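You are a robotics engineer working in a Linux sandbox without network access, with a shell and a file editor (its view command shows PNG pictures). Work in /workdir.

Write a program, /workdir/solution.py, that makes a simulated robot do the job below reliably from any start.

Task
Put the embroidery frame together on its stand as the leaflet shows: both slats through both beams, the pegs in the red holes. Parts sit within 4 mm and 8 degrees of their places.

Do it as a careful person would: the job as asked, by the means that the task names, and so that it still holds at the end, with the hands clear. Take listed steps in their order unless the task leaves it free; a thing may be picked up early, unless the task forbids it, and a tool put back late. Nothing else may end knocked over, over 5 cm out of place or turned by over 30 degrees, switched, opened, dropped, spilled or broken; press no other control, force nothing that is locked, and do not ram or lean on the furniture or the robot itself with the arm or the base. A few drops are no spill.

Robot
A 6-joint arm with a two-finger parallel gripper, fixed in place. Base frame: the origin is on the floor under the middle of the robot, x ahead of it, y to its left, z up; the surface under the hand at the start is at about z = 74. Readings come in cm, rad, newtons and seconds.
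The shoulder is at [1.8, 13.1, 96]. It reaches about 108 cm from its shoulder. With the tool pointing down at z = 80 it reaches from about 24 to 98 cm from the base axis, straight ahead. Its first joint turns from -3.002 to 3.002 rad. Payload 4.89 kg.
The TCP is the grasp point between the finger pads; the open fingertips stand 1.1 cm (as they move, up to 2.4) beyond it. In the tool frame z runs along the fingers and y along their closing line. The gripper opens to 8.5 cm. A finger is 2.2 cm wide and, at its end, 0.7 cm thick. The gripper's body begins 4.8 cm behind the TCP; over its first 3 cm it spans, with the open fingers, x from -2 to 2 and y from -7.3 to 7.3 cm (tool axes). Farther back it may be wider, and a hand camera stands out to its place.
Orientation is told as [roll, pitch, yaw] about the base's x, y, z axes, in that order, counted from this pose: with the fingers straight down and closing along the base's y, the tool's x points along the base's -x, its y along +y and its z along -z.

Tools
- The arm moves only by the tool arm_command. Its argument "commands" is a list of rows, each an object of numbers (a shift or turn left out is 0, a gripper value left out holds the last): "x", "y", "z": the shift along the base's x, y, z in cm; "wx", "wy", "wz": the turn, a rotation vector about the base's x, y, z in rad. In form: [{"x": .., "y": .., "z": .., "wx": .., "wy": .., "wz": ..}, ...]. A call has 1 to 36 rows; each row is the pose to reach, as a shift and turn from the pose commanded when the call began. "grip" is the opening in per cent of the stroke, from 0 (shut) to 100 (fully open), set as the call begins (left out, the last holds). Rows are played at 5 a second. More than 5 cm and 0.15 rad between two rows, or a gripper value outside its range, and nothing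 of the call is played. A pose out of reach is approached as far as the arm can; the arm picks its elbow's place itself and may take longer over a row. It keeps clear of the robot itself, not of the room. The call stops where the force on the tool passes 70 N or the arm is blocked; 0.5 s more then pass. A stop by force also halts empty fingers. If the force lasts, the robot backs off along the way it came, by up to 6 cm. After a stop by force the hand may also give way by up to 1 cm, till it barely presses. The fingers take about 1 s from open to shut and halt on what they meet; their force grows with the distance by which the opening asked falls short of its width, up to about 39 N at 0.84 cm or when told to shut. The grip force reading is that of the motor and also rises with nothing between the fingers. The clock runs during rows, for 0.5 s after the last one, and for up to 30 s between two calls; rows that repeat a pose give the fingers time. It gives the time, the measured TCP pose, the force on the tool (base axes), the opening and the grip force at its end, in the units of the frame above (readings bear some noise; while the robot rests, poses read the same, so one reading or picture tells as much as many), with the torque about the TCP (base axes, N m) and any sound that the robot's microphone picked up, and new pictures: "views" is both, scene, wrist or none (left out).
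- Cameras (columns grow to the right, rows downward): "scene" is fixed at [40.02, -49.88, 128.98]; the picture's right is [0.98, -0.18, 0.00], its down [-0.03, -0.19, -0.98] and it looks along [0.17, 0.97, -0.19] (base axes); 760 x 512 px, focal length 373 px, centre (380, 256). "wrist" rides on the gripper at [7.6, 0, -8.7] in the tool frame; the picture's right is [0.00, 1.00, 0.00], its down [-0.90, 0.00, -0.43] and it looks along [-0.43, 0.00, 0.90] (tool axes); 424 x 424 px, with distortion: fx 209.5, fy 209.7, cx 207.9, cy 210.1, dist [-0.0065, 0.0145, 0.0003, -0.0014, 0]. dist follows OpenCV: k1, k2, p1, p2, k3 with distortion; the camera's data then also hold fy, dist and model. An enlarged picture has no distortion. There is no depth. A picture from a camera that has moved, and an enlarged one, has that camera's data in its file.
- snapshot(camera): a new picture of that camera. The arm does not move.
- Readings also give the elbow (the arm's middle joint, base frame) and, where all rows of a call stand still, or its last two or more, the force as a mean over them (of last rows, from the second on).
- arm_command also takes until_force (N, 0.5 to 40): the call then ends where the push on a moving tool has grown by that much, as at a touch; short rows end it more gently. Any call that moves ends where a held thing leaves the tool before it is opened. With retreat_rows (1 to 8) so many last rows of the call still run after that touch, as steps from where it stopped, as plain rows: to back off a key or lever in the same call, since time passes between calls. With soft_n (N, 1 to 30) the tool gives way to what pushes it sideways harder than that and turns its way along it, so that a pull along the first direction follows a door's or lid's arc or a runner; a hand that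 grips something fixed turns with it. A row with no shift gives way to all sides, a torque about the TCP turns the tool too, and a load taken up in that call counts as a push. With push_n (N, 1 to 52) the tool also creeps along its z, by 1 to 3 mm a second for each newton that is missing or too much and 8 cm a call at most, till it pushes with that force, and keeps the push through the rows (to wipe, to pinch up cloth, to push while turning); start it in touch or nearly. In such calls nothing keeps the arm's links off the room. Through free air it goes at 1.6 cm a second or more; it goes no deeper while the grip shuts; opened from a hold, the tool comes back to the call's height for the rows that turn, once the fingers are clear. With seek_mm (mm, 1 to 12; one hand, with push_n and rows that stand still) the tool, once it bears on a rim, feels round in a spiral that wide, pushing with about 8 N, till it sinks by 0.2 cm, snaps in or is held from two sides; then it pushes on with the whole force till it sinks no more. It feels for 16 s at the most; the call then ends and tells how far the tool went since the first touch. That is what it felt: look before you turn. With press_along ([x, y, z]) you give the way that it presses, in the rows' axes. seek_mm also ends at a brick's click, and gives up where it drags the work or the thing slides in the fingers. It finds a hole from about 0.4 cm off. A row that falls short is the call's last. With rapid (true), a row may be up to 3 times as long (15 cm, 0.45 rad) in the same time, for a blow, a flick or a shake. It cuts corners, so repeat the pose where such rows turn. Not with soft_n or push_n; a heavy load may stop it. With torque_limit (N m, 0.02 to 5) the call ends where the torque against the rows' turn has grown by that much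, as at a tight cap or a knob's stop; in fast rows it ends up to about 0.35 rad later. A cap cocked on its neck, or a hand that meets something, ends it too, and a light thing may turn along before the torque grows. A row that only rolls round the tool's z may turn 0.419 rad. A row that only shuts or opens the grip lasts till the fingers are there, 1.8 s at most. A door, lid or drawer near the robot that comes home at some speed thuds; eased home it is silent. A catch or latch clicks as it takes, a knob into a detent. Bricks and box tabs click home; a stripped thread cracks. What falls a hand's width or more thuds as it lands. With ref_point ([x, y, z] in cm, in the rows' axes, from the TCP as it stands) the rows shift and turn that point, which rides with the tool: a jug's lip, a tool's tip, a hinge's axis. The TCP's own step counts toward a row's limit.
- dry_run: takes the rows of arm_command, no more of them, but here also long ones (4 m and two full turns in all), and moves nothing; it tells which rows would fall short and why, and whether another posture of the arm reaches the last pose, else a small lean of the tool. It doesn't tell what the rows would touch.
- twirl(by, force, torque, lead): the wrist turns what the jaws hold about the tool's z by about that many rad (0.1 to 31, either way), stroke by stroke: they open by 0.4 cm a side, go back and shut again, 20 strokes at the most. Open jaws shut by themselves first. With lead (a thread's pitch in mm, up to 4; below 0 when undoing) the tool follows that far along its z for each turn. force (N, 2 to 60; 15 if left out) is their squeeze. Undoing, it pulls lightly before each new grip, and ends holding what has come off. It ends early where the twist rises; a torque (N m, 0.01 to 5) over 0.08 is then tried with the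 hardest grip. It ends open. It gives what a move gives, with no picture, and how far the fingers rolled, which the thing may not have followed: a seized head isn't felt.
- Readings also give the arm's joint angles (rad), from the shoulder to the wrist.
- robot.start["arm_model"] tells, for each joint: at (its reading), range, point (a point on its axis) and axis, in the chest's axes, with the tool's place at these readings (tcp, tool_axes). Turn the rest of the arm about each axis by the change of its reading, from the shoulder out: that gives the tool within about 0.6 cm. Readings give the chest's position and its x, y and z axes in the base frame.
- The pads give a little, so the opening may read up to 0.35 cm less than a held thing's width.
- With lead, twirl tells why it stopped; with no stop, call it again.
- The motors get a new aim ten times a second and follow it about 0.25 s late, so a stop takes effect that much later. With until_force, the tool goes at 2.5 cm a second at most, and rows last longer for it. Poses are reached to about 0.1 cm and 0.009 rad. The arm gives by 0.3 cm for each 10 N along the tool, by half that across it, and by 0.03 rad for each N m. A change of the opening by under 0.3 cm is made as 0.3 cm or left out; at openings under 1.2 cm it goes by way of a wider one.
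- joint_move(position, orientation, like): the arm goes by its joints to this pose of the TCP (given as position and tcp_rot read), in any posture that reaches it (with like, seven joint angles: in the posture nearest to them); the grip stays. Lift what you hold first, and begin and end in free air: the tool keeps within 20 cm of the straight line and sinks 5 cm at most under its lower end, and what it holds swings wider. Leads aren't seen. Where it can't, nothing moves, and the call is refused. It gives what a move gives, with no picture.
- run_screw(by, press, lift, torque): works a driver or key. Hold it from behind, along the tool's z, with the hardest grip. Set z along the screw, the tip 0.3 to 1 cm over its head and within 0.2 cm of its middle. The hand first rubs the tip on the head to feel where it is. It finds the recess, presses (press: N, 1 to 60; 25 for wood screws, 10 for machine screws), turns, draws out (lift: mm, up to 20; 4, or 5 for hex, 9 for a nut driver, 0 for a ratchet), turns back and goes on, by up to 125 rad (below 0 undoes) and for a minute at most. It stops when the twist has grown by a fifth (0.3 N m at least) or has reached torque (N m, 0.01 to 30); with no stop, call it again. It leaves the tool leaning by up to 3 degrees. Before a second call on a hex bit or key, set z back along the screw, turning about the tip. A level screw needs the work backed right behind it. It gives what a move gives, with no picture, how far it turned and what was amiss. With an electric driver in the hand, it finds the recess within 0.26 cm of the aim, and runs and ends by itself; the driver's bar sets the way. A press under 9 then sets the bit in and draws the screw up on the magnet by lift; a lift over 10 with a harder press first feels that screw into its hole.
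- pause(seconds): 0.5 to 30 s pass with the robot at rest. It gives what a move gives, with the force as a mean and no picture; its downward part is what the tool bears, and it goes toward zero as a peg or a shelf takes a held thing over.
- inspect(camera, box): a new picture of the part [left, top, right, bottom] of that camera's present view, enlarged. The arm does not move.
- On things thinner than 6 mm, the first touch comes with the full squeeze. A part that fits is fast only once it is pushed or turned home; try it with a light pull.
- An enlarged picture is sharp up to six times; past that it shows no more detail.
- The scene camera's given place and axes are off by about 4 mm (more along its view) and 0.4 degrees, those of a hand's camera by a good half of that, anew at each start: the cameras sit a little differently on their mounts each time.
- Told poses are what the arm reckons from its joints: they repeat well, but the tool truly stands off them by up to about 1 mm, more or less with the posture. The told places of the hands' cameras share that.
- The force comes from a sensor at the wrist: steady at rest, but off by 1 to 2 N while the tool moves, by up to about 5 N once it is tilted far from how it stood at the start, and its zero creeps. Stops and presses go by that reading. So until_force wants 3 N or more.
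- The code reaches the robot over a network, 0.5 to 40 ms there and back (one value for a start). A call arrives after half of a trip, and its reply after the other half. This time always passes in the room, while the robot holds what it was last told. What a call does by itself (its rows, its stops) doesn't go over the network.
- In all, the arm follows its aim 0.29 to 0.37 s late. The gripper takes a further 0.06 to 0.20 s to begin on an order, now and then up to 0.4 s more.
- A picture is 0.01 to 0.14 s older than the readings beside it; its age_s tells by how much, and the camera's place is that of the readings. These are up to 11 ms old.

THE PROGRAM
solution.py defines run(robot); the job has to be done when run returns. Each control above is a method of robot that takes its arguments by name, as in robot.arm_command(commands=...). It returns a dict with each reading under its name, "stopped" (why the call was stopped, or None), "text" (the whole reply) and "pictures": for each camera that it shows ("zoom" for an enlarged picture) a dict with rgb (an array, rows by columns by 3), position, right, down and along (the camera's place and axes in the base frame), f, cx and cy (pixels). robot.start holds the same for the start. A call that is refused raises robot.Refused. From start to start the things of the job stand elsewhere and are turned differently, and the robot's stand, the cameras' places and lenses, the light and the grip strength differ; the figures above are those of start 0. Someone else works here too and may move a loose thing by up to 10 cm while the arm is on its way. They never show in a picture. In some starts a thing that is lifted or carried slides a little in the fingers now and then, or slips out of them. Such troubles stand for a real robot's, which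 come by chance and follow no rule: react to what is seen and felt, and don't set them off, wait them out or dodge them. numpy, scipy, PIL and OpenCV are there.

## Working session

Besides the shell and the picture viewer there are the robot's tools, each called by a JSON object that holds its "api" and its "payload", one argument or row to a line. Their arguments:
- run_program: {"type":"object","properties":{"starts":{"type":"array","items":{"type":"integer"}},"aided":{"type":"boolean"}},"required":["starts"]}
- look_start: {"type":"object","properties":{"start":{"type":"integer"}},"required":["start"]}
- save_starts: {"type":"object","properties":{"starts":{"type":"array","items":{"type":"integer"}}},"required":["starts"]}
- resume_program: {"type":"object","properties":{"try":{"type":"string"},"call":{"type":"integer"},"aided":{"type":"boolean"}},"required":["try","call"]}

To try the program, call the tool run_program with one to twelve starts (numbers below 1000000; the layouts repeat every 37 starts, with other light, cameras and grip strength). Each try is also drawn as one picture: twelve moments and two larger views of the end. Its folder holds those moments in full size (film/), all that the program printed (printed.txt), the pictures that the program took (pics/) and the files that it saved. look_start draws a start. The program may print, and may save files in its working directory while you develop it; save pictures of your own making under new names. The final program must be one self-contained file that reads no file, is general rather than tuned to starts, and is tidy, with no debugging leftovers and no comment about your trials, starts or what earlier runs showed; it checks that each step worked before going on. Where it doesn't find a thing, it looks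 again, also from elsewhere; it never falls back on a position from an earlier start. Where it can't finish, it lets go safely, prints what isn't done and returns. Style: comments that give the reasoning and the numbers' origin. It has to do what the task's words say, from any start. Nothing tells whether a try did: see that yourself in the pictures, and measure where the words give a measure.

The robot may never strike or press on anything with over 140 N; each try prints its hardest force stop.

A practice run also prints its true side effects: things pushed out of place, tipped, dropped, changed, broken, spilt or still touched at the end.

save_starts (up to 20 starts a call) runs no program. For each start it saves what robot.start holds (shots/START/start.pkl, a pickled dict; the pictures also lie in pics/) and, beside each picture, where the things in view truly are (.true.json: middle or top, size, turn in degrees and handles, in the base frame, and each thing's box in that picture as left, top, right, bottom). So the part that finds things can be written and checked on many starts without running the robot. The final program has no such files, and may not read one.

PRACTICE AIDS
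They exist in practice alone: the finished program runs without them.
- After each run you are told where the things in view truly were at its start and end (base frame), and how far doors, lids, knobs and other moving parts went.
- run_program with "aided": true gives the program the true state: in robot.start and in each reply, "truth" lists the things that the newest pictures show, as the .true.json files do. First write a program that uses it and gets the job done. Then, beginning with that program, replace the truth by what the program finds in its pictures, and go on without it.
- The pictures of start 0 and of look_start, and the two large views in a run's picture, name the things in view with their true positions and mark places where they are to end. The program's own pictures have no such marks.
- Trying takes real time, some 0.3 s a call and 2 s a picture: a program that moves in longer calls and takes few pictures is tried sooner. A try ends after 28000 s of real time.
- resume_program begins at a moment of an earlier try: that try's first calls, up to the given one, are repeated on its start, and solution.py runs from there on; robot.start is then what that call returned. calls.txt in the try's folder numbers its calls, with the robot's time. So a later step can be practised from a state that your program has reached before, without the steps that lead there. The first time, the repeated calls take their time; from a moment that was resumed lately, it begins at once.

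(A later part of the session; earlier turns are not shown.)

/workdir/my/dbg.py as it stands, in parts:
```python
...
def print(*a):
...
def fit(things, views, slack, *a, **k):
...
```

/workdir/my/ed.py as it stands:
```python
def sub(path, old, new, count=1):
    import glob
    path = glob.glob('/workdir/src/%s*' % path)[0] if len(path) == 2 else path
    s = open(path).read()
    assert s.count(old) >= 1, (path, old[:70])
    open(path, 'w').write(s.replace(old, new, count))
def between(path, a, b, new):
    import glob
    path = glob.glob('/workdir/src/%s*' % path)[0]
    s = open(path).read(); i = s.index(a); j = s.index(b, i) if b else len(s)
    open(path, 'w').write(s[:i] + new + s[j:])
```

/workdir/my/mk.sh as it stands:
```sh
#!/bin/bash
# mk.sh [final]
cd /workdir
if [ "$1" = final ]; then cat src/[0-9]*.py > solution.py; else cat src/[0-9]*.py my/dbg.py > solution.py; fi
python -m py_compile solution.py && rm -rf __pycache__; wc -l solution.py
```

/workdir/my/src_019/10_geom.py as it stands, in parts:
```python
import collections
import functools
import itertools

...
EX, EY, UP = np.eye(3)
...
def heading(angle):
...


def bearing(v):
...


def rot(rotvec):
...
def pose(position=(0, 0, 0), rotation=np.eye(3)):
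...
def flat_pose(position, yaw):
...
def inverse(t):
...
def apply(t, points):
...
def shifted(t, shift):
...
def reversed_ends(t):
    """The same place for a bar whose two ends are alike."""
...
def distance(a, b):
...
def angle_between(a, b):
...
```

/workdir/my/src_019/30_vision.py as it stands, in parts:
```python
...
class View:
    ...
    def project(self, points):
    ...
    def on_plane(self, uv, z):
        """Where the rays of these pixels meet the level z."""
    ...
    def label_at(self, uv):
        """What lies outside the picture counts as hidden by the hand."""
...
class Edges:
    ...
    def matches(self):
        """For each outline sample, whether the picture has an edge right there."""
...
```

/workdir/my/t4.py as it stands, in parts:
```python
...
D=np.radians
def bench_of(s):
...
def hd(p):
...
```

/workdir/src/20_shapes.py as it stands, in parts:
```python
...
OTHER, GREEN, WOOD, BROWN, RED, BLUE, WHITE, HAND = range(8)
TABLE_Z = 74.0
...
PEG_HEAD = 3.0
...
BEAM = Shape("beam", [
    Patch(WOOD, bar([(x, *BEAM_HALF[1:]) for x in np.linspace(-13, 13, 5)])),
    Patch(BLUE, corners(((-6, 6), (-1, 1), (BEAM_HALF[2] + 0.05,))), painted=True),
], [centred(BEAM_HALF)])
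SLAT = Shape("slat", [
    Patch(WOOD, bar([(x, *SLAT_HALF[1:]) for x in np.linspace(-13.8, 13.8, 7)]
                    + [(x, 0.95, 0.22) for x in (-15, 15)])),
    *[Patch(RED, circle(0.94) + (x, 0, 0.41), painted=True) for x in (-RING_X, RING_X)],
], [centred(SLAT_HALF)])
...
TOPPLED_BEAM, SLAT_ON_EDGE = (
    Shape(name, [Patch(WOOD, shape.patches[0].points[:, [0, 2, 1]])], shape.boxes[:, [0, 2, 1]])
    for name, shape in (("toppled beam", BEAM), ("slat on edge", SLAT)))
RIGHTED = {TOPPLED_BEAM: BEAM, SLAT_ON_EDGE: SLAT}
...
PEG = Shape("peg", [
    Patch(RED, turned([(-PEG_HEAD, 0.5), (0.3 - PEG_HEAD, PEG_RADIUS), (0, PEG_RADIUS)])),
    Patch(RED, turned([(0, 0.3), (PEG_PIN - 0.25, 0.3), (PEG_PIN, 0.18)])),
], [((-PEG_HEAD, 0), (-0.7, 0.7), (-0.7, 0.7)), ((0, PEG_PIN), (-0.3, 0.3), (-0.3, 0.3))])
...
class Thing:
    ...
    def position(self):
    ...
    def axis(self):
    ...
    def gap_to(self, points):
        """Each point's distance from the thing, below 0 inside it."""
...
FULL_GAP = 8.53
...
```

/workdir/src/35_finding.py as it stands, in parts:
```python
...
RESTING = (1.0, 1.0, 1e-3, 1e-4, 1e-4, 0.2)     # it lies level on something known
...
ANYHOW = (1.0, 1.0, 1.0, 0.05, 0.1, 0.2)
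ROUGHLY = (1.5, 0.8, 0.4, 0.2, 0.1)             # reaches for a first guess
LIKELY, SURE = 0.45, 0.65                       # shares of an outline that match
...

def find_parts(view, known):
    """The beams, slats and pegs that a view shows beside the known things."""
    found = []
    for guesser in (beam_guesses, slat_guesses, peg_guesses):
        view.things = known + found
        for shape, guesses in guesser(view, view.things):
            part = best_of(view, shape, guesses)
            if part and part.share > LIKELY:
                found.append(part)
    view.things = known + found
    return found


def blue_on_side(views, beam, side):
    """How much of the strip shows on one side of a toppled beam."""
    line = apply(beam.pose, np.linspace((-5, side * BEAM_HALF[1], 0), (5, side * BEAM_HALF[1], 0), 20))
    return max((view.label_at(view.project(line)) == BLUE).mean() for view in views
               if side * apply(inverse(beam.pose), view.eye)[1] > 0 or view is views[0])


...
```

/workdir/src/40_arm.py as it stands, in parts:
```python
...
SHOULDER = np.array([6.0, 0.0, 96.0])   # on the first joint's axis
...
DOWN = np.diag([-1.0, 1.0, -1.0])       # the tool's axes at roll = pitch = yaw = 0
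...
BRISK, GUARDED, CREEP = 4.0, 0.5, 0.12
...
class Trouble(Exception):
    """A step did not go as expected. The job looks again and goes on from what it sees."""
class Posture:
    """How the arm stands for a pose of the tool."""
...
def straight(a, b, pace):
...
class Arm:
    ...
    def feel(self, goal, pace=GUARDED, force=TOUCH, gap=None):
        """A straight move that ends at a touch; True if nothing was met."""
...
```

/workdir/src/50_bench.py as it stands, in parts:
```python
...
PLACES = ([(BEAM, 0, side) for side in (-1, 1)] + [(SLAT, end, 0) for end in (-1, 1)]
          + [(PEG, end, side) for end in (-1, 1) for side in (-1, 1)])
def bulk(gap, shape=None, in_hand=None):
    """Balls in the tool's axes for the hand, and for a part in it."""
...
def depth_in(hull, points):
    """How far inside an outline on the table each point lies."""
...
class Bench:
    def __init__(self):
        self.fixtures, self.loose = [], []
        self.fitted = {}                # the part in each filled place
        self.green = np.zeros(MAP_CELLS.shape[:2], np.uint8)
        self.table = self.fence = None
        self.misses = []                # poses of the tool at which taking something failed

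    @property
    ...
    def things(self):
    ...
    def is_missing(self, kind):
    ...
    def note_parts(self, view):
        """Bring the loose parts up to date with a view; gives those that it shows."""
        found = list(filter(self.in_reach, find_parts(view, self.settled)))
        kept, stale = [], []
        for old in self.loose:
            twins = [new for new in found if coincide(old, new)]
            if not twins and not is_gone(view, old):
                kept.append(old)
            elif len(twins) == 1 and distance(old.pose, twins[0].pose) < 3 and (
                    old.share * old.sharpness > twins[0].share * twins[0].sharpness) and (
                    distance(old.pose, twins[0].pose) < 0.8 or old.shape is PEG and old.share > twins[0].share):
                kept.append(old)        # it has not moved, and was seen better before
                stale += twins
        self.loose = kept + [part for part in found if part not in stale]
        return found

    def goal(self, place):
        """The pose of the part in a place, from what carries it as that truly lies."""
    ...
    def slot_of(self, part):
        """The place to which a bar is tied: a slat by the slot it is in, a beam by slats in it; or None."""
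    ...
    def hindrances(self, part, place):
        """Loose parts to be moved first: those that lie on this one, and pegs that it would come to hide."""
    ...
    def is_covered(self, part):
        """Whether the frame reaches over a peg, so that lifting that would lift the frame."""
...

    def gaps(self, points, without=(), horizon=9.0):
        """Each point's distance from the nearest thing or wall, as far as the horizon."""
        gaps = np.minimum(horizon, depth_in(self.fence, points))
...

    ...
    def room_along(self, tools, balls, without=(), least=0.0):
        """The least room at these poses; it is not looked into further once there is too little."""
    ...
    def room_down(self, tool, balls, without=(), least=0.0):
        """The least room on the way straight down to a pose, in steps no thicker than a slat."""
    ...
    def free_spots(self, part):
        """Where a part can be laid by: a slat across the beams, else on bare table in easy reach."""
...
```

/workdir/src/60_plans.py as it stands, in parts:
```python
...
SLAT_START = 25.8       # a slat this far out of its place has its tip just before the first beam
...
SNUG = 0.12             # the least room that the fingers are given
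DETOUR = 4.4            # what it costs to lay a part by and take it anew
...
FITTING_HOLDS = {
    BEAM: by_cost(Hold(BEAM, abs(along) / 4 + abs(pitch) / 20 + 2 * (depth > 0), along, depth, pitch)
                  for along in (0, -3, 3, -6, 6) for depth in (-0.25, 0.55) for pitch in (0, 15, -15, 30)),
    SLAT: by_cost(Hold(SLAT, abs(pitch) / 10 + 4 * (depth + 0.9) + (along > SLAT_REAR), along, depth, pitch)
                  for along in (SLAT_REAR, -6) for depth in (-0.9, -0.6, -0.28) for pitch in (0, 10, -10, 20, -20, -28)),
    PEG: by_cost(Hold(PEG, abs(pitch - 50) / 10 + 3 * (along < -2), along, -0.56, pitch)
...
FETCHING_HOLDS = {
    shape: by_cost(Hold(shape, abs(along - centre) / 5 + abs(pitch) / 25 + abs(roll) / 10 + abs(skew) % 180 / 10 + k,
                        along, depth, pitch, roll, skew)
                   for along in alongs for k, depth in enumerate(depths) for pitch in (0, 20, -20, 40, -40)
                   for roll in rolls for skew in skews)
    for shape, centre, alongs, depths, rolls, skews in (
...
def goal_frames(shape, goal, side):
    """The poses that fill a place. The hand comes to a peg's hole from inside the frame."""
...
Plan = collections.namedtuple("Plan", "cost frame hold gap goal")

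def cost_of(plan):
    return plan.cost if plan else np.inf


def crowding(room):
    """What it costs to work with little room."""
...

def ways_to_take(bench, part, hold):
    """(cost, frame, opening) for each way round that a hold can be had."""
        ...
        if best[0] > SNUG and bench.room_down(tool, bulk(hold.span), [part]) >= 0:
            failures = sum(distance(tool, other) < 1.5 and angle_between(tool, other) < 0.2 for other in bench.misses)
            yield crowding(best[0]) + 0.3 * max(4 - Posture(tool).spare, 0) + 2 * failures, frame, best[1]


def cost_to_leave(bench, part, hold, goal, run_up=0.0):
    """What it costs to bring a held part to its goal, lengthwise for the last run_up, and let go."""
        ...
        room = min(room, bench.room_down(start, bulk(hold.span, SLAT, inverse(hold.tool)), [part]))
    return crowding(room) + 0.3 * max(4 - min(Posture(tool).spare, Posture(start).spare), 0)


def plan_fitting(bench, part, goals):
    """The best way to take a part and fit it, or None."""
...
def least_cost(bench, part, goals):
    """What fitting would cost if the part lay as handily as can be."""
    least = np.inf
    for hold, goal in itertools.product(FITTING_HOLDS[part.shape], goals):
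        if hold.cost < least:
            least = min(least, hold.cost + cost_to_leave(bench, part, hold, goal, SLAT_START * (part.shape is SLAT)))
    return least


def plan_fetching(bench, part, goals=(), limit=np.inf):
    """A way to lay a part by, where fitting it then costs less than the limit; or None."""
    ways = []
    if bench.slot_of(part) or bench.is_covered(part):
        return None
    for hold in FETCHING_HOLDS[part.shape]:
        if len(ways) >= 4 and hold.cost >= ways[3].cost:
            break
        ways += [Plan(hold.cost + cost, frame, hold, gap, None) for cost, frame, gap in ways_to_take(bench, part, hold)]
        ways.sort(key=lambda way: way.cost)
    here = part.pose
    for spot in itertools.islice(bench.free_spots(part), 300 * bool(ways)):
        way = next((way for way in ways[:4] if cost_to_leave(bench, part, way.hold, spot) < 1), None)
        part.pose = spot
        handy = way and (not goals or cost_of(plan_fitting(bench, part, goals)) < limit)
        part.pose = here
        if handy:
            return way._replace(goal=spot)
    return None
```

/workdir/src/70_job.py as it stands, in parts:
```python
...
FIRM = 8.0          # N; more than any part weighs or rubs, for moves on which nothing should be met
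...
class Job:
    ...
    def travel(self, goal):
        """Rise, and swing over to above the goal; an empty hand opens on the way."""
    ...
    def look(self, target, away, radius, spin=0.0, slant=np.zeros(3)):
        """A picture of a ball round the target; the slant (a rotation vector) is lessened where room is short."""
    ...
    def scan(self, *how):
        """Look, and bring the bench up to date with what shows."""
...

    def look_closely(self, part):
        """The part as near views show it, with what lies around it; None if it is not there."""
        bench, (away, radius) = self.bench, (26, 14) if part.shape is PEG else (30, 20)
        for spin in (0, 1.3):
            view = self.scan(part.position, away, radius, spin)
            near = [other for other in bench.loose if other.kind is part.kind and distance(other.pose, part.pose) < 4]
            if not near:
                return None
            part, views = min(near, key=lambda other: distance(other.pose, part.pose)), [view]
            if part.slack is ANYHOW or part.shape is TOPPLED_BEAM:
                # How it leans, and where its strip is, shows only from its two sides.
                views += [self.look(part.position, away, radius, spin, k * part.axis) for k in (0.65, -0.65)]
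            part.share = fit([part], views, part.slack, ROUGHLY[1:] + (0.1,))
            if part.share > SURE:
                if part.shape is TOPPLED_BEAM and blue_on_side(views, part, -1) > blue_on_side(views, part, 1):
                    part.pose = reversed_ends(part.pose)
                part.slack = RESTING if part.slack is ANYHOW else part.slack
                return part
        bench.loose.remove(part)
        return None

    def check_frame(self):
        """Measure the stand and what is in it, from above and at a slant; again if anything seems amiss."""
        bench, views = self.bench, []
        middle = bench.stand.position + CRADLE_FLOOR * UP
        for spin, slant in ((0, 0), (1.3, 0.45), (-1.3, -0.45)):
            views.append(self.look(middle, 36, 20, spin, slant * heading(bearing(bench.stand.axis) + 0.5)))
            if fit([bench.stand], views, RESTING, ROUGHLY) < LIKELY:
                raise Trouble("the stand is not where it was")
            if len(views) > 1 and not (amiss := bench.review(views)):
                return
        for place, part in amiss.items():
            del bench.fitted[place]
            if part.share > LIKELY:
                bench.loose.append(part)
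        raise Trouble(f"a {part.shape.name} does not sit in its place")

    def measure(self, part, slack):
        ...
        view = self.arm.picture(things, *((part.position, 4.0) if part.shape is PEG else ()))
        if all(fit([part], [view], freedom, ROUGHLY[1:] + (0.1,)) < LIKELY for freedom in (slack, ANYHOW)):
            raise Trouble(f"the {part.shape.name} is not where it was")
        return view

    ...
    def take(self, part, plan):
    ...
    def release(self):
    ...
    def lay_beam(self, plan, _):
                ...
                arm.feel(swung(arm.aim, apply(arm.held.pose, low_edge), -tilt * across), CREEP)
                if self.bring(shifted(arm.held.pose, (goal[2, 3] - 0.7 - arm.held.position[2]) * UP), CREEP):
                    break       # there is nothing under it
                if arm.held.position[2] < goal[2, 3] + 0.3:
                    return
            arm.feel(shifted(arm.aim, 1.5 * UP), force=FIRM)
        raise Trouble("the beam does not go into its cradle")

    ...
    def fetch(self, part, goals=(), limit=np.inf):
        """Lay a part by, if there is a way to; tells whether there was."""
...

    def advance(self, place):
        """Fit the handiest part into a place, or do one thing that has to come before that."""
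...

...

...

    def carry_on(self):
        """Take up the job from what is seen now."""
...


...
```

```bash
cd /workdir; python - <<'EOF'
import sys; sys.path.insert(0,'my')
from ed import *
sub('35','''def blue_on_side(''','''def find_peg_anyhow(peg, views):
    """For a peg that does not lie as guessed: the height at which all views show red, then its direction."""
    uv = views[0].project(apply(peg.pose, -PEG_HEAD / 2 * EX))
    sight = views[0].on_plane([uv] * 50, TABLE_Z + np.linspace(0.3, 9, 50))
    red = sum(view.label_at(view.project(sight)) == RED for view in views)
    head, best = sight[red == red.max()].mean(0), (peg.share, peg.pose, peg.slack)
    for yaw, dip in itertools.product(np.arange(8) * np.pi / 4, (0, 0.7, -0.7, 1.4, -1.4)):
        peg.pose = pose(head, rot(yaw * UP) @ rot(dip * EY)) @ pose(PEG_HEAD / 2 * EX)
        share = fit([peg], views, (1.0, 1.0, 1.0, 1e-4, 0.5, 0.5), ROUGHLY[1:]) - 0.05
        if share > best[0]:
            best = (share, peg.pose, ANYHOW)
    peg.share, peg.pose, peg.slack = best


def blue_on_side(''')
sub('35','''def find_parts(view, known):
    """The beams, slats and pegs that a view shows beside the known things."""''','''def find_parts(view, known, least=LIKELY):
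    """The beams, slats and pegs that a view shows beside the known things."""''')
sub('35','''            if part and part.share > LIKELY:
                found.append(part)
    view.things = known + found''','''            if part and part.share > (least if shape is PEG else LIKELY):
                found.append(part)
    view.things = known + found''')
sub('50','''        found = list(filter(self.in_reach, find_parts(view, self.settled)))
''','''        # While a peg is sought, anything red of about its size is worth a nearer look.
        found = list(filter(self.in_reach, find_parts(view, self.settled, 0.15 if self.seeking else LIKELY)))
''')
sub('50','''        self.misses = []                # poses of the tool at which taking something failed
''','''        self.misses = []                # poses of the tool that were tried in vain
        self.seeking = False            # for a peg that has got lost
''')
sub('50','''    def gaps(self, points''','''    def failures_at(self, tool):
        return sum(distance(tool, other) < 1.5 and angle_between(tool, other) < 0.2 for other in self.misses)

    def gaps(self, points''')
sub('60','''            failures = sum(distance(tool, other) < 1.5 and angle_between(tool, other) < 0.2 for other in bench.misses)
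            yield crowding(best[0]) + 0.3 * max(4 - Posture(tool).spare, 0) + 2 * failures, frame, best[1]
''','''            yield crowding(best[0]) + straining(tool) + 2 * bench.failures_at(tool), frame, best[1]
''')
sub('60','''def ways_to_take(''','''def straining(tool):
    """What it costs to work near the end of the arm's reach."""
    return 0.3 * max(4 - Posture(tool).spare, 0)


def ways_to_take(''')
sub('60','''0.3 * max(4 - min(Posture(tool).spare, Posture(start).spare), 0)''','''max(straining(tool), straining(start))''')
sub('60','''itertools.product(FITTING_HOLDS[part.shape], goals):
        if hold.cost < least:
            least = min(least, hold.cost + cost_to_leave(bench, part, hold, goal, SLAT_START * (part.shape is SLAT)))''','''itertools.product(FITTING_HOLDS[part.kind], goals):
        if hold.cost < least:
            least = min(least, hold.cost + cost_to_leave(bench, part, hold, goal, SLAT_START * (part.kind is SLAT)))''')
between('60','def plan_fetching',None,'''def plan_fetching(bench, part, goals=(), limit=np.inf):
    """A way to lay a part by, where fitting it then costs less than the limit; or None."""
    ways = []
    if bench.slot_of(part) or bench.is_covered(part):
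        return None
    for hold in FETCHING_HOLDS[part.shape]:
        if len(ways) >= 4 and hold.cost >= ways[3].cost:
            break
        ways += [Plan(hold.cost + cost, frame, hold, gap, None) for cost, frame, gap in ways_to_take(bench, part, hold)]
        ways.sort(key=lambda way: way.cost)
    for spot in itertools.islice(bench.free_spots(part), 300 * bool(ways)):
        way = next((way for way in ways[:4] if cost_to_leave(bench, part, way.hold, spot) < 1), None)
        with supposed(part, spot):
            if way and (not goals or part.shape in RIGHTED or cost_of(plan_fitting(bench, part, goals)) < limit):
                return way._replace(goal=spot)
    return None


def ways_to_push(bench, part, way, length):
    """(opening, start, end) of the tool for pushing a part straight along, low down, with the fingertips."""
    body = apply(part.pose, part.shape.filling)
    target = np.r_[body.mean(0)[:2], body[:, 2].min() + 0.25]
    for lean, quarters in itertools.product((0, 0.5, -0.5, 0.85, 1.05), range(4)):
        # Leaning far, the lower finger of an open hand is a blade that reaches under the frame.
        gap = FULL_GAP if lean > 0.6 and quarters % 2 else 0.0
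        rotation = rot(bearing(way) * UP) @ rot(-lean * EY) @ rot(quarters * np.pi / 2 * UP) @ DOWN
        hand = bulk(gap)
        points = hand[:, :3] @ rotation.T
        touch = pose(target - points[points[:, 2] < points[:, 2].min() + 0.1].mean(0), rotation)
        while part.gap_to(apply(touch, hand[:, :3])).min() < 0.1:
            touch = shifted(touch, -0.2 * way)
        end = shifted(touch, length * way)
        for start in (shifted(touch, -back * way) for back in (0.5, 2, 4, 7)):
            if bench.room_along([end] + straight(end, start, 0.8), hand, [part], SNUG) < 0:
                break
            if bench.room_down(start, hand, (), SNUG) > 0 and not bench.failures_at(start):
                yield gap, start, end


def plan_shoving(bench, part):
    """For a part that the fingers cannot get round: a push that frees it, or at least shifts it; or None."""
    body, best = apply(part.pose, part.shape.filling) + 0.2 * UP, None
    turns = np.linspace(0, 2 * np.pi, 8 if part.shape is PEG else 4, endpoint=False)
    for length, turn in itertools.product((1.2, 2.2, 3.5, 6, 10), [] if bench.slot_of(part) else turns):
        way = heading(bearing(part.axis) + turn)
        swept = (body + np.linspace(0.5, length, 8)[:, None, None] * way).reshape(-1, 3)
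        if bench.gaps(swept, [part]).min() > -0.1 and depth_in(bench.table, swept[-len(body):]).min() > 3:
            push = next(ways_to_push(bench, part, way, length), None)
            best = push or best
            with supposed(part, shifted(part.pose, (length - 0.7) * way)):
                if push and not bench.is_covered(part) and any(
                        any(ways_to_take(bench, part, hold)) for hold in FETCHING_HOLDS[part.shape][:60]):
                    return push
    return best


''')
sub('60','''def cost_of(plan):''','''@contextlib.contextmanager
def supposed(part, place):
    """Reckon for a while as if a part lay elsewhere."""
    here, part.pose = part.pose, place
    try:
        yield
    finally:
        part.pose = here


def cost_of(plan):''')
sub('10','import collections\n','import collections\nimport contextlib\n')
between('70','    def look_closely','    def check_frame','''    def look_closely(self, part):
        """The part as near views show it, with what lies around it; None if it is not there."""
        bench, (away, radius) = self.bench, (26, 14) if part.shape is PEG else (30, 20)
        for spin in (0, 1.3):
            view = self.scan(part.position, away, radius, spin)
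            near = [other for other in bench.loose if other.kind is part.kind and distance(other.pose, part.pose) < 4]
            if not near:
                return None
            part, views = min(near, key=lambda other: distance(other.pose, part.pose)), [view]
            part.share = fit([part], views, part.slack)
            if part.share < 0.9 or part.slack is ANYHOW or part.shape in RIGHTED or self.troubles > 2:
                # How high it lies, how it leans and where its strip is shows only from its two sides.
                along = heading(bearing(part.axis) + spin * (part.shape is PEG))
                views += [self.look(part.position, away, radius, spin, k * along) for k in (0.65, -0.65)]
                part.share = fit([part], views, part.slack, ROUGHLY[1:] + (0.1,))
                if part.shape is PEG and part.share < 0.8:
                    find_peg_anyhow(part, views)
                if part.shape is TOPPLED_BEAM and blue_on_side(views, part, -1) > blue_on_side(views, part, 1):
                    part.pose = reversed_ends(part.pose)
            if part.share > SURE:
                part.slack = RESTING if part.slack is ANYHOW else part.slack
                return part
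        bench.loose.remove(part)
        return None

    def seek_peg(self):
        """Look into and under the frame from its four sides, for as long as a peg is missing."""
        stand = self.bench.stand
        for side in range(4):
            if self.bench.is_missing(PEG):
                self.bench.seeking = True
                slant = 0.75 * heading(bearing(stand.axis) + side * np.pi / 2 + 0.3 * (self.troubles % 3 - 1))
                self.scan(stand.position + 2 * UP, 32, 20, 0, slant)

''')
sub('70','''        if all(fit([part], [view], freedom, ROUGHLY[1:] + (0.1,)) < LIKELY for freedom in (slack, ANYHOW)):
            raise Trouble(f"the {part.shape.name} is not where it was")
''','''        # Of a bar that was shifted lengthwise, half of the outline still matches.
        least = SURE if part.shape in (BEAM, SLAT) else LIKELY
        if all(fit([part], [view], freedom, ROUGHLY[1:] + (0.1,)) < least for freedom in (slack, ANYHOW)):
            raise Trouble(f"the {part.shape.name} is not where it was")
''')
sub('70','''(goal[2, 3] - 0.7 - arm.held.position[2]) * UP), CREEP):
                    break       # there is nothing under it
                if arm.held.position[2] < goal[2, 3] + 0.3:
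''','''(goal[2, 3] - 0.7 - arm.held.position[2]) * UP), CREEP):
                    break       # there is nothing under it
                # With an end on a wall it would be higher; from a wall's chamfer it slides in.
                if arm.held.position[2] < goal[2, 3] + 0.45:
''')
between('70','    def advance','    def carry_on','''    def shove(self, part):
        """Push a part out of a tight spot, if there is a way to; tells whether there was."""
        arm, plan = self.arm, plan_shoving(self.bench, part)
        if plan:
            gap, start, end = plan
            self.travel(start)
            self.bench.misses.append(start)
            self.bench.loose.remove(part)
            if arm.feel(start, gap=gap):
                arm.feel(end, 2 * CREEP, FIRM)
                arm.feel(start, force=FIRM)
            self.scan(part.position + (end - start)[:3, 3] / 2, 30, 24)
        return plan is not None

    def advance(self, place):
        """Fit the handiest part into a place, or do one thing that has to come before that."""
        bench, (shape, _, side) = self.bench, place
        goals = goal_frames(shape, bench.goal(place), side)

        def effort(part):
            return (bench.slot_of(part) != place, part.share < SURE, len(list(bench.hindrances(part, place))),
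                    cost_of(plan_fitting(bench, part, goals)))

        if shape is PEG and not any(part.shape is PEG and part.share > SURE for part in bench.loose):
            self.seek_peg()
        for part in sorted((part for part in bench.loose if part.kind is shape), key=effort):
            for other in list(bench.hindrances(part, place)):
                other = self.look_closely(other)
                if other is None or other in bench.hindrances(part, place) and self.fetch(other):
                    return
            part = self.look_closely(part)
            if part is None:
                return
            if bench.slot_of(part) not in (None, place):
                continue
            plan, limit = plan_fitting(bench, part, goals), least_cost(bench, part, goals) + DETOUR
            if cost_of(plan) > limit and self.fetch(part, goals, limit - 1):
                return
            if plan:
                self.take(part, plan)
                {BEAM: self.lay_beam, SLAT: self.thread_slat, PEG: self.set_peg}[shape](plan, place)
                bench.fitted[place] = self.release()
                self.check_frame()
                return
            if self.fetch(part, goals) or self.shove(part):
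                return
        raise Trouble(f"no {shape.name} is to be had")

''')
EOF
my/mk.sh; cd my; cat > t14.py <<'EOF'
# offline: shove / fetch plans for awkward cases
import sys; sys.argv=sys.argv[:1]+['-1']
exec(open('t4.py').read().split('for s in map')[0])
def hd2(b,p):
    gap,s,e=p; st=inverse(b.stand.pose)
    return 'shove gap%.0f z%s from %s by %s'%(gap,np.round(st[:3,:3]@s[:3,2],1),np.round(apply(st,s[:3,3]),1),np.round(st[:3,:3]@(e-s)[:3,3],1))
def case(b,part,place,name):
    t0=time.time(); goals=goal_frames(place[0],b.goal(place),place[2])
    p=plan_fitting(b,part,goals); f=None if p else plan_fetching(b,part,goals); s=None if p or f else plan_shoving(b,part)
    print(name,'fit '+hd(p) if p else 'fetch '+hd(f)+' w%.1f'%f.hold.width if f else hd2(b,s) if s else 'NOTHING','%.0fs'%(time.time()-t0),flush=True)
b=bench_of(2); B=[p for p in b.loose if p.shape is BEAM]
B[0].pose=flat_pose((44.6,69.5,75.55),D(45)); B[1].pose=flat_pose((43.4,74.5,75.55),D(44))
case(b,B[0],PLACES[0],'beams'); case(b,B[1],PLACES[0],'beams')
b=bench_of(11)
if b.stand.axis@(b.stand.position-SHOULDER)<0: b.stand.pose=reversed_ends(b.stand.pose)
b.loose=[]
for pl in PLACES[:7]: b.fitted[pl]=Thing(pl[0],b.goal(pl))
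peg=Thing(PEG,pose()); b.loose=[peg]
for x,y,z,a in ((0,0,2,0),(0,0,2,90),(8.1,0,2,90),(-8.1,1,2,90),(8.1,0,2,0),(6,2,2,45),(0,8.45,2,0),(0,-8.45,2,0),(0,8.45,2,90),(0,6.3,2,0),(0,10.6,2,0),(12,0,2,90),(12,5.1,2,0),(10.4,8.4,2,90),(0,12.25,0,0),(8.1,13,0,0),(8.1,13.5,0,90),(15.55,0,0,90),(4,5,2,30)):
    peg.pose=b.stand.pose@flat_pose((x,y,z+0.7),D(a))@pose(0.7*EX); case(b,peg,PLACES[7],str((x,y,a)))
EOF
timeout 570 python t14.py
```

```text
1983 solution.py
beams shove gap0 z[ 0.  0. -1.] from [-15.   18.5   2.7] by [ 1.7 -0.2  0. ] 8s
beams shove gap0 z[ 0.  0. -1.] from [-12.   22.9   2.7] by [ 1.7 -0.2  0. ] 7s
(0, 0, 0) fetch c2.1 a-2 z[ 0.  0. -1.] g3.0 w1.4 6s
(0, 0, 90) fetch c2.1 a-2 z[ 0.  0. -1.] g3.0 w1.4 7s
(8.1, 0, 90) shove gap9 z[ 0.9  0.  -0.5] from [ 7.8 -0.3  7.1] by [2.7 0.  0. ] 7s
(-8.1, 1, 90) shove gap9 z[-0.9 -0.  -0.5] from [-7.8  0.7  7.1] by [-2.7 -0.   0. ] 8s
(8.1, 0, 0) shove gap9 z[ 0.8 -0.  -0.7] from [ 7.1 -0.   6.6] by [4. 0. 0.] 7s
(6, 2, 45) shove gap0 z[ 0.5  0.  -0.9] from [1.3 1.8 4.9] by [4. 0. 0.] 7s
(0, 8.45, 0) shove gap9 z[ 0.  -0.9 -0.5] from [-0.3 10.2  7.1] by [-0.  -3.2  0. ] 8s
(0, -8.45, 0) shove gap9 z[ 0.  -0.9 -0.5] from [-0.3 -6.7  7.1] by [-0.  -3.2  0. ] 8s
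(0, 8.45, 90) shove gap9 z[ 0.  -0.8 -0.7] from [0.  9.4 6.6] by [-0.  -2.7  0. ] 8s
(0, 6.3, 0) shove gap9 z[ 0.   0.9 -0.5] from [-0.3  6.   7.1] by [-0.  4.  0.] 15s
(0, 10.6, 0) shove gap9 z[ 0.  -0.9 -0.5] from [-0.3 10.9  7.1] by [ 0. -4.  0.] 14s
(12, 0, 90) fetch c3.8 a-2 z[ 0.   0.1 -1. ] g1.9 w1.4 6s
(12, 5.1, 0) NOTHING 12s
(10.4, 8.4, 90) NOTHING 5s
(0, 12.25, 0) fetch c5.3 a-1 z[ 0.  0. -1.] g5.6 w4.6 6s
(8.1, 13, 0) shove gap0 z[ 0.5 -0.5 -0.7] from [ 3.6 17.2  2.7] by [ 2.3 -2.3  0. ] 6s
(8.1, 13.5, 90) NOTHING 3s
(15.55, 0, 90) fetch c5.4 a-1 z[ 0.  0. -1.] g5.6 w4.6 8s
(4, 5, 30) fit c8.5 a-2 z[ 0.6  0.  -0.8] g1.9 0s
```

```bash
cd /workdir; ls; ls my src; cat my/mk.sh; wc -l src/*.py; ls runs 2>/dev/null | tail -5
```

```text
my
pics
runs
shots
solution.py
src
start0
my:
base.py
c006.npy
cal1.py
cal2.py
col.py
d.sh
dbg.py
dev.py
dims.py
e1.py
e2.py
e3.py
e4.py
e5.py
e6.py
ed.py
l1.png
l2.png
lay.py
leaf.py
lg.py
meas.py
mk.sh
mont.py
ortho.py
pegs.py
prof.py
s.png
s1.png
scenes0.png
scenes12.png
scenes18.png
scenes6.png
sheet.py
src_019
t1.py
t10.py
t11.py
t12.py
t13.py
t14.py
t2.py
t3.py
t4.py
t5.py
t6.py
t7.py
t8.py
t9.py
v.py
x0.py

src:
10_geom.py
20_shapes.py
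30_vision.py
35_finding.py
40_arm.py
50_bench.py
60_plans.py
70_job.py
#!/bin/bash
# mk.sh [final]
cd /workdir
if [ "$1" = final ]; then cat src/[0-9]*.py > solution.py; else cat src/[0-9]*.py my/dbg.py > solution.py; fi
python -m py_compile solution.py && rm -rf __pycache__; wc -l solution.py
  106 src/10_geom.py
  187 src/20_shapes.py
  259 src/30_vision.py
  266 src/35_finding.py
  143 src/40_arm.py
  271 src/50_bench.py
  226 src/60_plans.py
  451 src/70_job.py
 1909 total
021_start26
021_start30
021_start31
021_start32
021_start33
```

```bash
cd /workdir; cat src/10_geom.py src/20_shapes.py
```

```text
import collections
import contextlib
import functools
import itertools

import cv2
import numpy as np
from scipy.ndimage import gaussian_filter1d
from scipy.spatial import ConvexHull
from scipy.spatial.transform import Rotation

# ----------------------------------------------------------------------------
# Geometry. Lengths are cm, angles rad, and a pose is a 4 x 4 matrix.
# ----------------------------------------------------------------------------

EX, EY, UP = np.eye(3)


def unit(v):
    return np.asarray(v, float) / max(np.linalg.norm(v), 1e-12)


def heading(angle):
    return np.array([np.cos(angle), np.sin(angle), 0.0])


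def bearing(v):
    return np.arctan2(v[1], v[0])


def rot(rotvec):
    return cv2.Rodrigues(np.asarray(rotvec, float))[0]


def rotvec(matrix):
    return Rotation.from_matrix(matrix[:3, :3]).as_rotvec()


def pose(position=(0, 0, 0), rotation=np.eye(3)):
    t = np.eye(4)
    t[:3, :3], t[:3, 3] = rotation, position
    return t


def flat_pose(position, yaw):
    return pose(position, rot(yaw * UP))


def inverse(t):
    return pose(-t[:3, 3] @ t[:3, :3], t[:3, :3].T)


def apply(t, points):
    return np.asarray(points, float) @ t[:3, :3].T + t[:3, 3]


def shifted(t, shift):
    return pose(t[:3, 3] + shift, t[:3, :3])


def nudged(t, step):
    """The pose after a shift and a turn (six numbers) in its own axes."""
    return t @ pose(step[:3], rot(step[3:]))


def swung(t, centre, turn):
    """The pose after a turn (a rotation vector) about a point."""
    return pose(centre, rot(turn)) @ shifted(t, -centre)


def reversed_ends(t):
    """The same place for a bar whose two ends are alike."""
    return t @ np.diag([-1.0, -1.0, 1.0, 1.0])


def wrapped(angle):
    return (angle + np.pi) % (2 * np.pi) - np.pi


def turn_between(a, b):
    """The shortest rotation that takes direction a to direction b."""
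    axis = np.cross(a, b)
    return rot(unit(axis) * np.arctan2(np.linalg.norm(axis), np.dot(a, b)))


def distance(a, b):
    return np.linalg.norm(a[:3, 3] - b[:3, 3])


def angle_between(a, b):
    return np.linalg.norm(rotvec(a[:3, :3].T @ b[:3, :3]))


def corners(box):
    """A box is ((x0, x1), (y0, y1), (z0, z1))."""
    return np.array(list(itertools.product(*box)), float)


def lattice(ends, spacing):
    """Points that fill a solid with eight corners, listed in the order of corners()."""
    cube = np.reshape(ends, (2, 2, 2, 3))
    shares = [np.linspace(0, 1, 1 + max(1, int(np.ceil(
        np.linalg.norm(np.diff(cube, axis=k), axis=3).max() / spacing)))) for k in range(3)]
    return np.einsum("ai,bj,ck,ijkn->abcn", *[np.c_[1 - s, s] for s in shares], cube).reshape(-1, 3)


# ----------------------------------------------------------------------------
# The kit. All sizes were measured in enlarged pictures of the hand camera.
# ----------------------------------------------------------------------------

OTHER, GREEN, WOOD, BROWN, RED, BLUE, WHITE, HAND = range(8)

TABLE_Z = 74.0
BEAM_HALF = np.array([13.0, 1.5, 1.55])
SLAT_HALF = np.array([15.0, 1.3, 0.4])
CRADLE_Y = 8.45         # the beams lie this far to either side of the stand's middle
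CRADLE_FLOOR = 4.0      # above the table; the cradles' walls are 1.2 higher
CRADLE_WALL = 1.2
BEAM_TOP = CRADLE_FLOOR + 2 * BEAM_HALF[2]
SLOT_X = 8.1            # slots from the beam's middle, at half its height
SLOT_FLOOR = CRADLE_FLOOR + BEAM_HALF[2] - SLAT_HALF[2]
RING_X = 6.2            # red holes from the slat's middle
PEG_RADIUS = 0.7
PEG_HEAD = 3.0
PEG_PIN = 1.6


class Patch:
    """A convex piece of one colour; its outline is what a picture is matched to."""

    def __init__(self, colour, points, rounding=0.0, painted=False):
        self.colour, self.points = colour, np.asarray(points, float)
        self.rounding = rounding    # radius of its edges, around the points
        self.painted = painted      # lies on the top face and shows from above only


class Shape:
    """How a kind of thing looks (patches) and what room it takes (boxes)."""

    def __init__(self, name, patches, boxes):
        self.name, self.patches, self.boxes = name, patches, np.array(boxes, float)
        self.colour = patches[0].colour
        self.filling = np.vstack([lattice(corners(box), 0.8) for box in self.boxes])
        self.bounds = np.array([self.boxes[:, :, 0].min(0), self.boxes[:, :, 1].max(0)])


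def circle(radius, count=40):
    return radius * np.array([heading(a) for a in np.arange(count) * 2 * np.pi / count])


def rounded_box(colour, box, radius):
    return Patch(colour, corners(np.array(box) + [radius, -radius]), radius)


def bar(stations):
    """Corners of cross sections (x, half width, half height) along a bar."""
    return np.vstack([corners(((x,), (-w, w), (-h, h))) for x, w, h in stations])


def turned(stations):
    """Points on circles (x, radius) about the x axis."""
    return np.vstack([np.roll(circle(r), 1, axis=1) + x * EX for x, r in stations])


def centred(half):
    return [(-h, h) for h in half]


# Long things run along their x. Sections in between keep an outline whole when
# one end of a held bar lies behind the camera.
BEAM = Shape("beam", [
    Patch(WOOD, bar([(x, *BEAM_HALF[1:]) for x in np.linspace(-13, 13, 5)])),
    Patch(BLUE, corners(((-6, 6), (-1, 1), (BEAM_HALF[2] + 0.05,))), painted=True),
], [centred(BEAM_HALF)])

SLAT = Shape("slat", [
    Patch(WOOD, bar([(x, *SLAT_HALF[1:]) for x in np.linspace(-13.8, 13.8, 7)]
                    + [(x, 0.95, 0.22) for x in (-15, 15)])),
    *[Patch(RED, circle(0.94) + (x, 0, 0.41), painted=True) for x in (-RING_X, RING_X)],
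], [centred(SLAT_HALF)])

# A bar that was dropped may come to lie on the wrong side. A slat has its rings on both faces.
TOPPLED_BEAM, SLAT_ON_EDGE = (
    Shape(name, [Patch(WOOD, shape.patches[0].points[:, [0, 2, 1]])], shape.boxes[:, [0, 2, 1]])
    for name, shape in (("toppled beam", BEAM), ("slat on edge", SLAT)))
RIGHTED = {TOPPLED_BEAM: BEAM, SLAT_ON_EDGE: SLAT}

# A peg's origin is at its shoulder, and its pin points along x.
PEG = Shape("peg", [
    Patch(RED, turned([(-PEG_HEAD, 0.5), (0.3 - PEG_HEAD, PEG_RADIUS), (0, PEG_RADIUS)])),
    Patch(RED, turned([(0, 0.3), (PEG_PIN - 0.25, 0.3), (PEG_PIN, 0.18)])),
], [((-PEG_HEAD, 0), (-0.7, 0.7), (-0.7, 0.7)), ((0, PEG_PIN), (-0.3, 0.3), (-0.3, 0.3))])

# The things below have their origin on the table. The beams run along the stand's x.
STAND_PLATE = ((-14.83, 14.83), (-11.5, 11.5), (0, 2.0))
STAND_POSTS = [(sorted((11.15 * a, 14.17 * a)), (y - 2.55, y + 2.55), (2.0, CRADLE_FLOOR + CRADLE_WALL))
               for a in (-1, 1) for y in (-CRADLE_Y, CRADLE_Y)]
STAND = Shape("stand", [rounded_box(BROWN, STAND_PLATE, 0.3)]
              + [rounded_box(BROWN, post, 0.05) for post in STAND_POSTS],
              [STAND_PLATE] + STAND_POSTS)

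BLOCK_BOX = ((-10, 10), (-2.5, 2.5), (0, 2))
BLOCK = Shape("peg block", [rounded_box(BROWN, BLOCK_BOX, 0.02)], [BLOCK_BOX])

REST_BOXES = [((-10, 10), (-7.5, 7.5), (0, 0.9))] + [
    ((x - 0.45, x + 0.45), (-7.3, 7.3), (0.9, 1.9)) for x in (-7.9, 7.9)]
REST = Shape("slat rest", [rounded_box(BROWN, box, 0.05) for box in REST_BOXES], REST_BOXES)

# The leaflet leans back by 30 degrees from its front edge (x); y points to its back.
LEAFLET = Shape("leaflet", [
    Patch(WHITE, [(x, y, z) for x in (-20.6, 20.6) for y, z in ((0, 0), (15, 25.6))]),
], [((-20.6, 20.6), (15 * k / 10, 18), (2.56 * k, 2.56 * (k + 1))) for k in range(10)])


class Thing:
    def __init__(self, shape, place, slack=None):
        self.shape, self.pose = shape, place
        self.slack = slack              # the ways in which its pose is open to doubt
        self.share = 0.0                # how much of its outline matched when it was found
        self.sharpness = 0.0            # and with how many pixels a cm it was seen

    @property
    def position(self):
        return self.pose[:3, 3]

    @property
    def axis(self):
        return self.pose[:3, 0]

    @property
    def kind(self):
        return RIGHTED.get(self.shape, self.shape)

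    def spine(self):
        """Points along its middle line."""
        return apply(self.pose, np.outer(np.linspace(*self.shape.bounds[:, 0], 32)[1:-1], EX))

    def gap_to(self, points):
        """Each point's distance from the thing, below 0 inside it."""
        local = apply(inverse(self.pose), points)[:, None]
        out = np.maximum(self.shape.boxes[:, :, 0] - local, local - self.shape.boxes[:, :, 1])
        return (np.linalg.norm(np.maximum(out, 0), axis=2) + np.minimum(out.max(2), 0)).min(1)

    def entry(self, eye, points):
        """How far along the ray from the eye (1 at its point) the thing begins; inf if missed."""
        start = apply(inverse(self.pose), eye)
        rays = apply(inverse(self.pose), points) - start + 1e-9
        faces = (self.shape.boxes - start[:, None]) / rays[:, None, :, None]
        near, far = faces.min(3).max(2), faces.max(3).min(2)
        return np.where((near < far) & (near > 0), near, np.inf).min(1)


# ----------------------------------------------------------------------------
# The hand, in the tool's axes: the maker's figures, and the rest from pictures.
# ----------------------------------------------------------------------------

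FULL_GAP = 8.53
CAMERA = pose((7.576, 0, -8.718),
              np.array([[0, 1, 0], unit([-0.903, 0, -0.43]), unit([-0.43, 0, 0.903])]).T)


def fingertip(gap):
    """How far the tips stand beyond the TCP: the fingers swing on 5.7 cm links."""
    return np.sqrt(5.715 ** 2 - (gap / 2 - 0.5) ** 2) - 3.25


def hand_pieces(gap):
    """The eight corners of each convex piece of both fingers and the palm."""
    tip, pad = fingertip(gap), gap / 2
    sections = [corners(((-half, half), (inner, outer), (z,))) for z, half, inner, outer in (
        (tip, 1.1, pad, pad + 0.7), (tip - 1.0, 1.1, pad, pad + 1.3),
        (tip - 3.7, 1.1, pad, pad + 1.3), (tip - 4.0, 2.0, pad, pad + 1.7),
        (tip - 5.6, 2.0, 0.7 * pad, pad + 3.2), (-8.0, 2.0, 0.5, 6.2 + 0.13 * gap))]
    finger = [np.vstack(pair) for pair in zip(sections, sections[1:])]
    palm = corners(((-2.0, 2.0), (-3.0, 3.0), (-5.0, -9.5)))
    return finger + [piece * (1, -1, 1) for piece in finger] + [palm]


@functools.lru_cache(maxsize=None)
def hand_balls(gap):
    """Balls (x, y, z, radius) that stand for the hand; the fingers' ends are drawn finely."""
    groups = [(lattice(piece, 0.45), 0.0) if piece[:, 2].min() > fingertip(gap) - 3.8
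              else (lattice(piece, 1.6), 0.3) for piece in hand_pieces(gap)]
    groups += [
        (apply(CAMERA, lattice(corners(((-1.2, 1.2), (-1.2, 1.2), (-2.4, 0))), 1.2)), 0.3),
        (np.linspace((8.1, 0, -9.8), (3.5, 0, -14), 5), 1.2),                       # its strut
        (lattice(corners(((-5.4, -3), (-2.2, 2.2), (-12.3, -8.3))), 1.4), 0.3),     # plug box
        (circle(3.75, 20) - 8.5 * UP, 0.3),
        (np.outer([-12.5, -15, -18, -21], UP), 4.6),
    ]
    return np.vstack([np.c_[points, np.full(len(points), radius)] for points, radius in groups])
```

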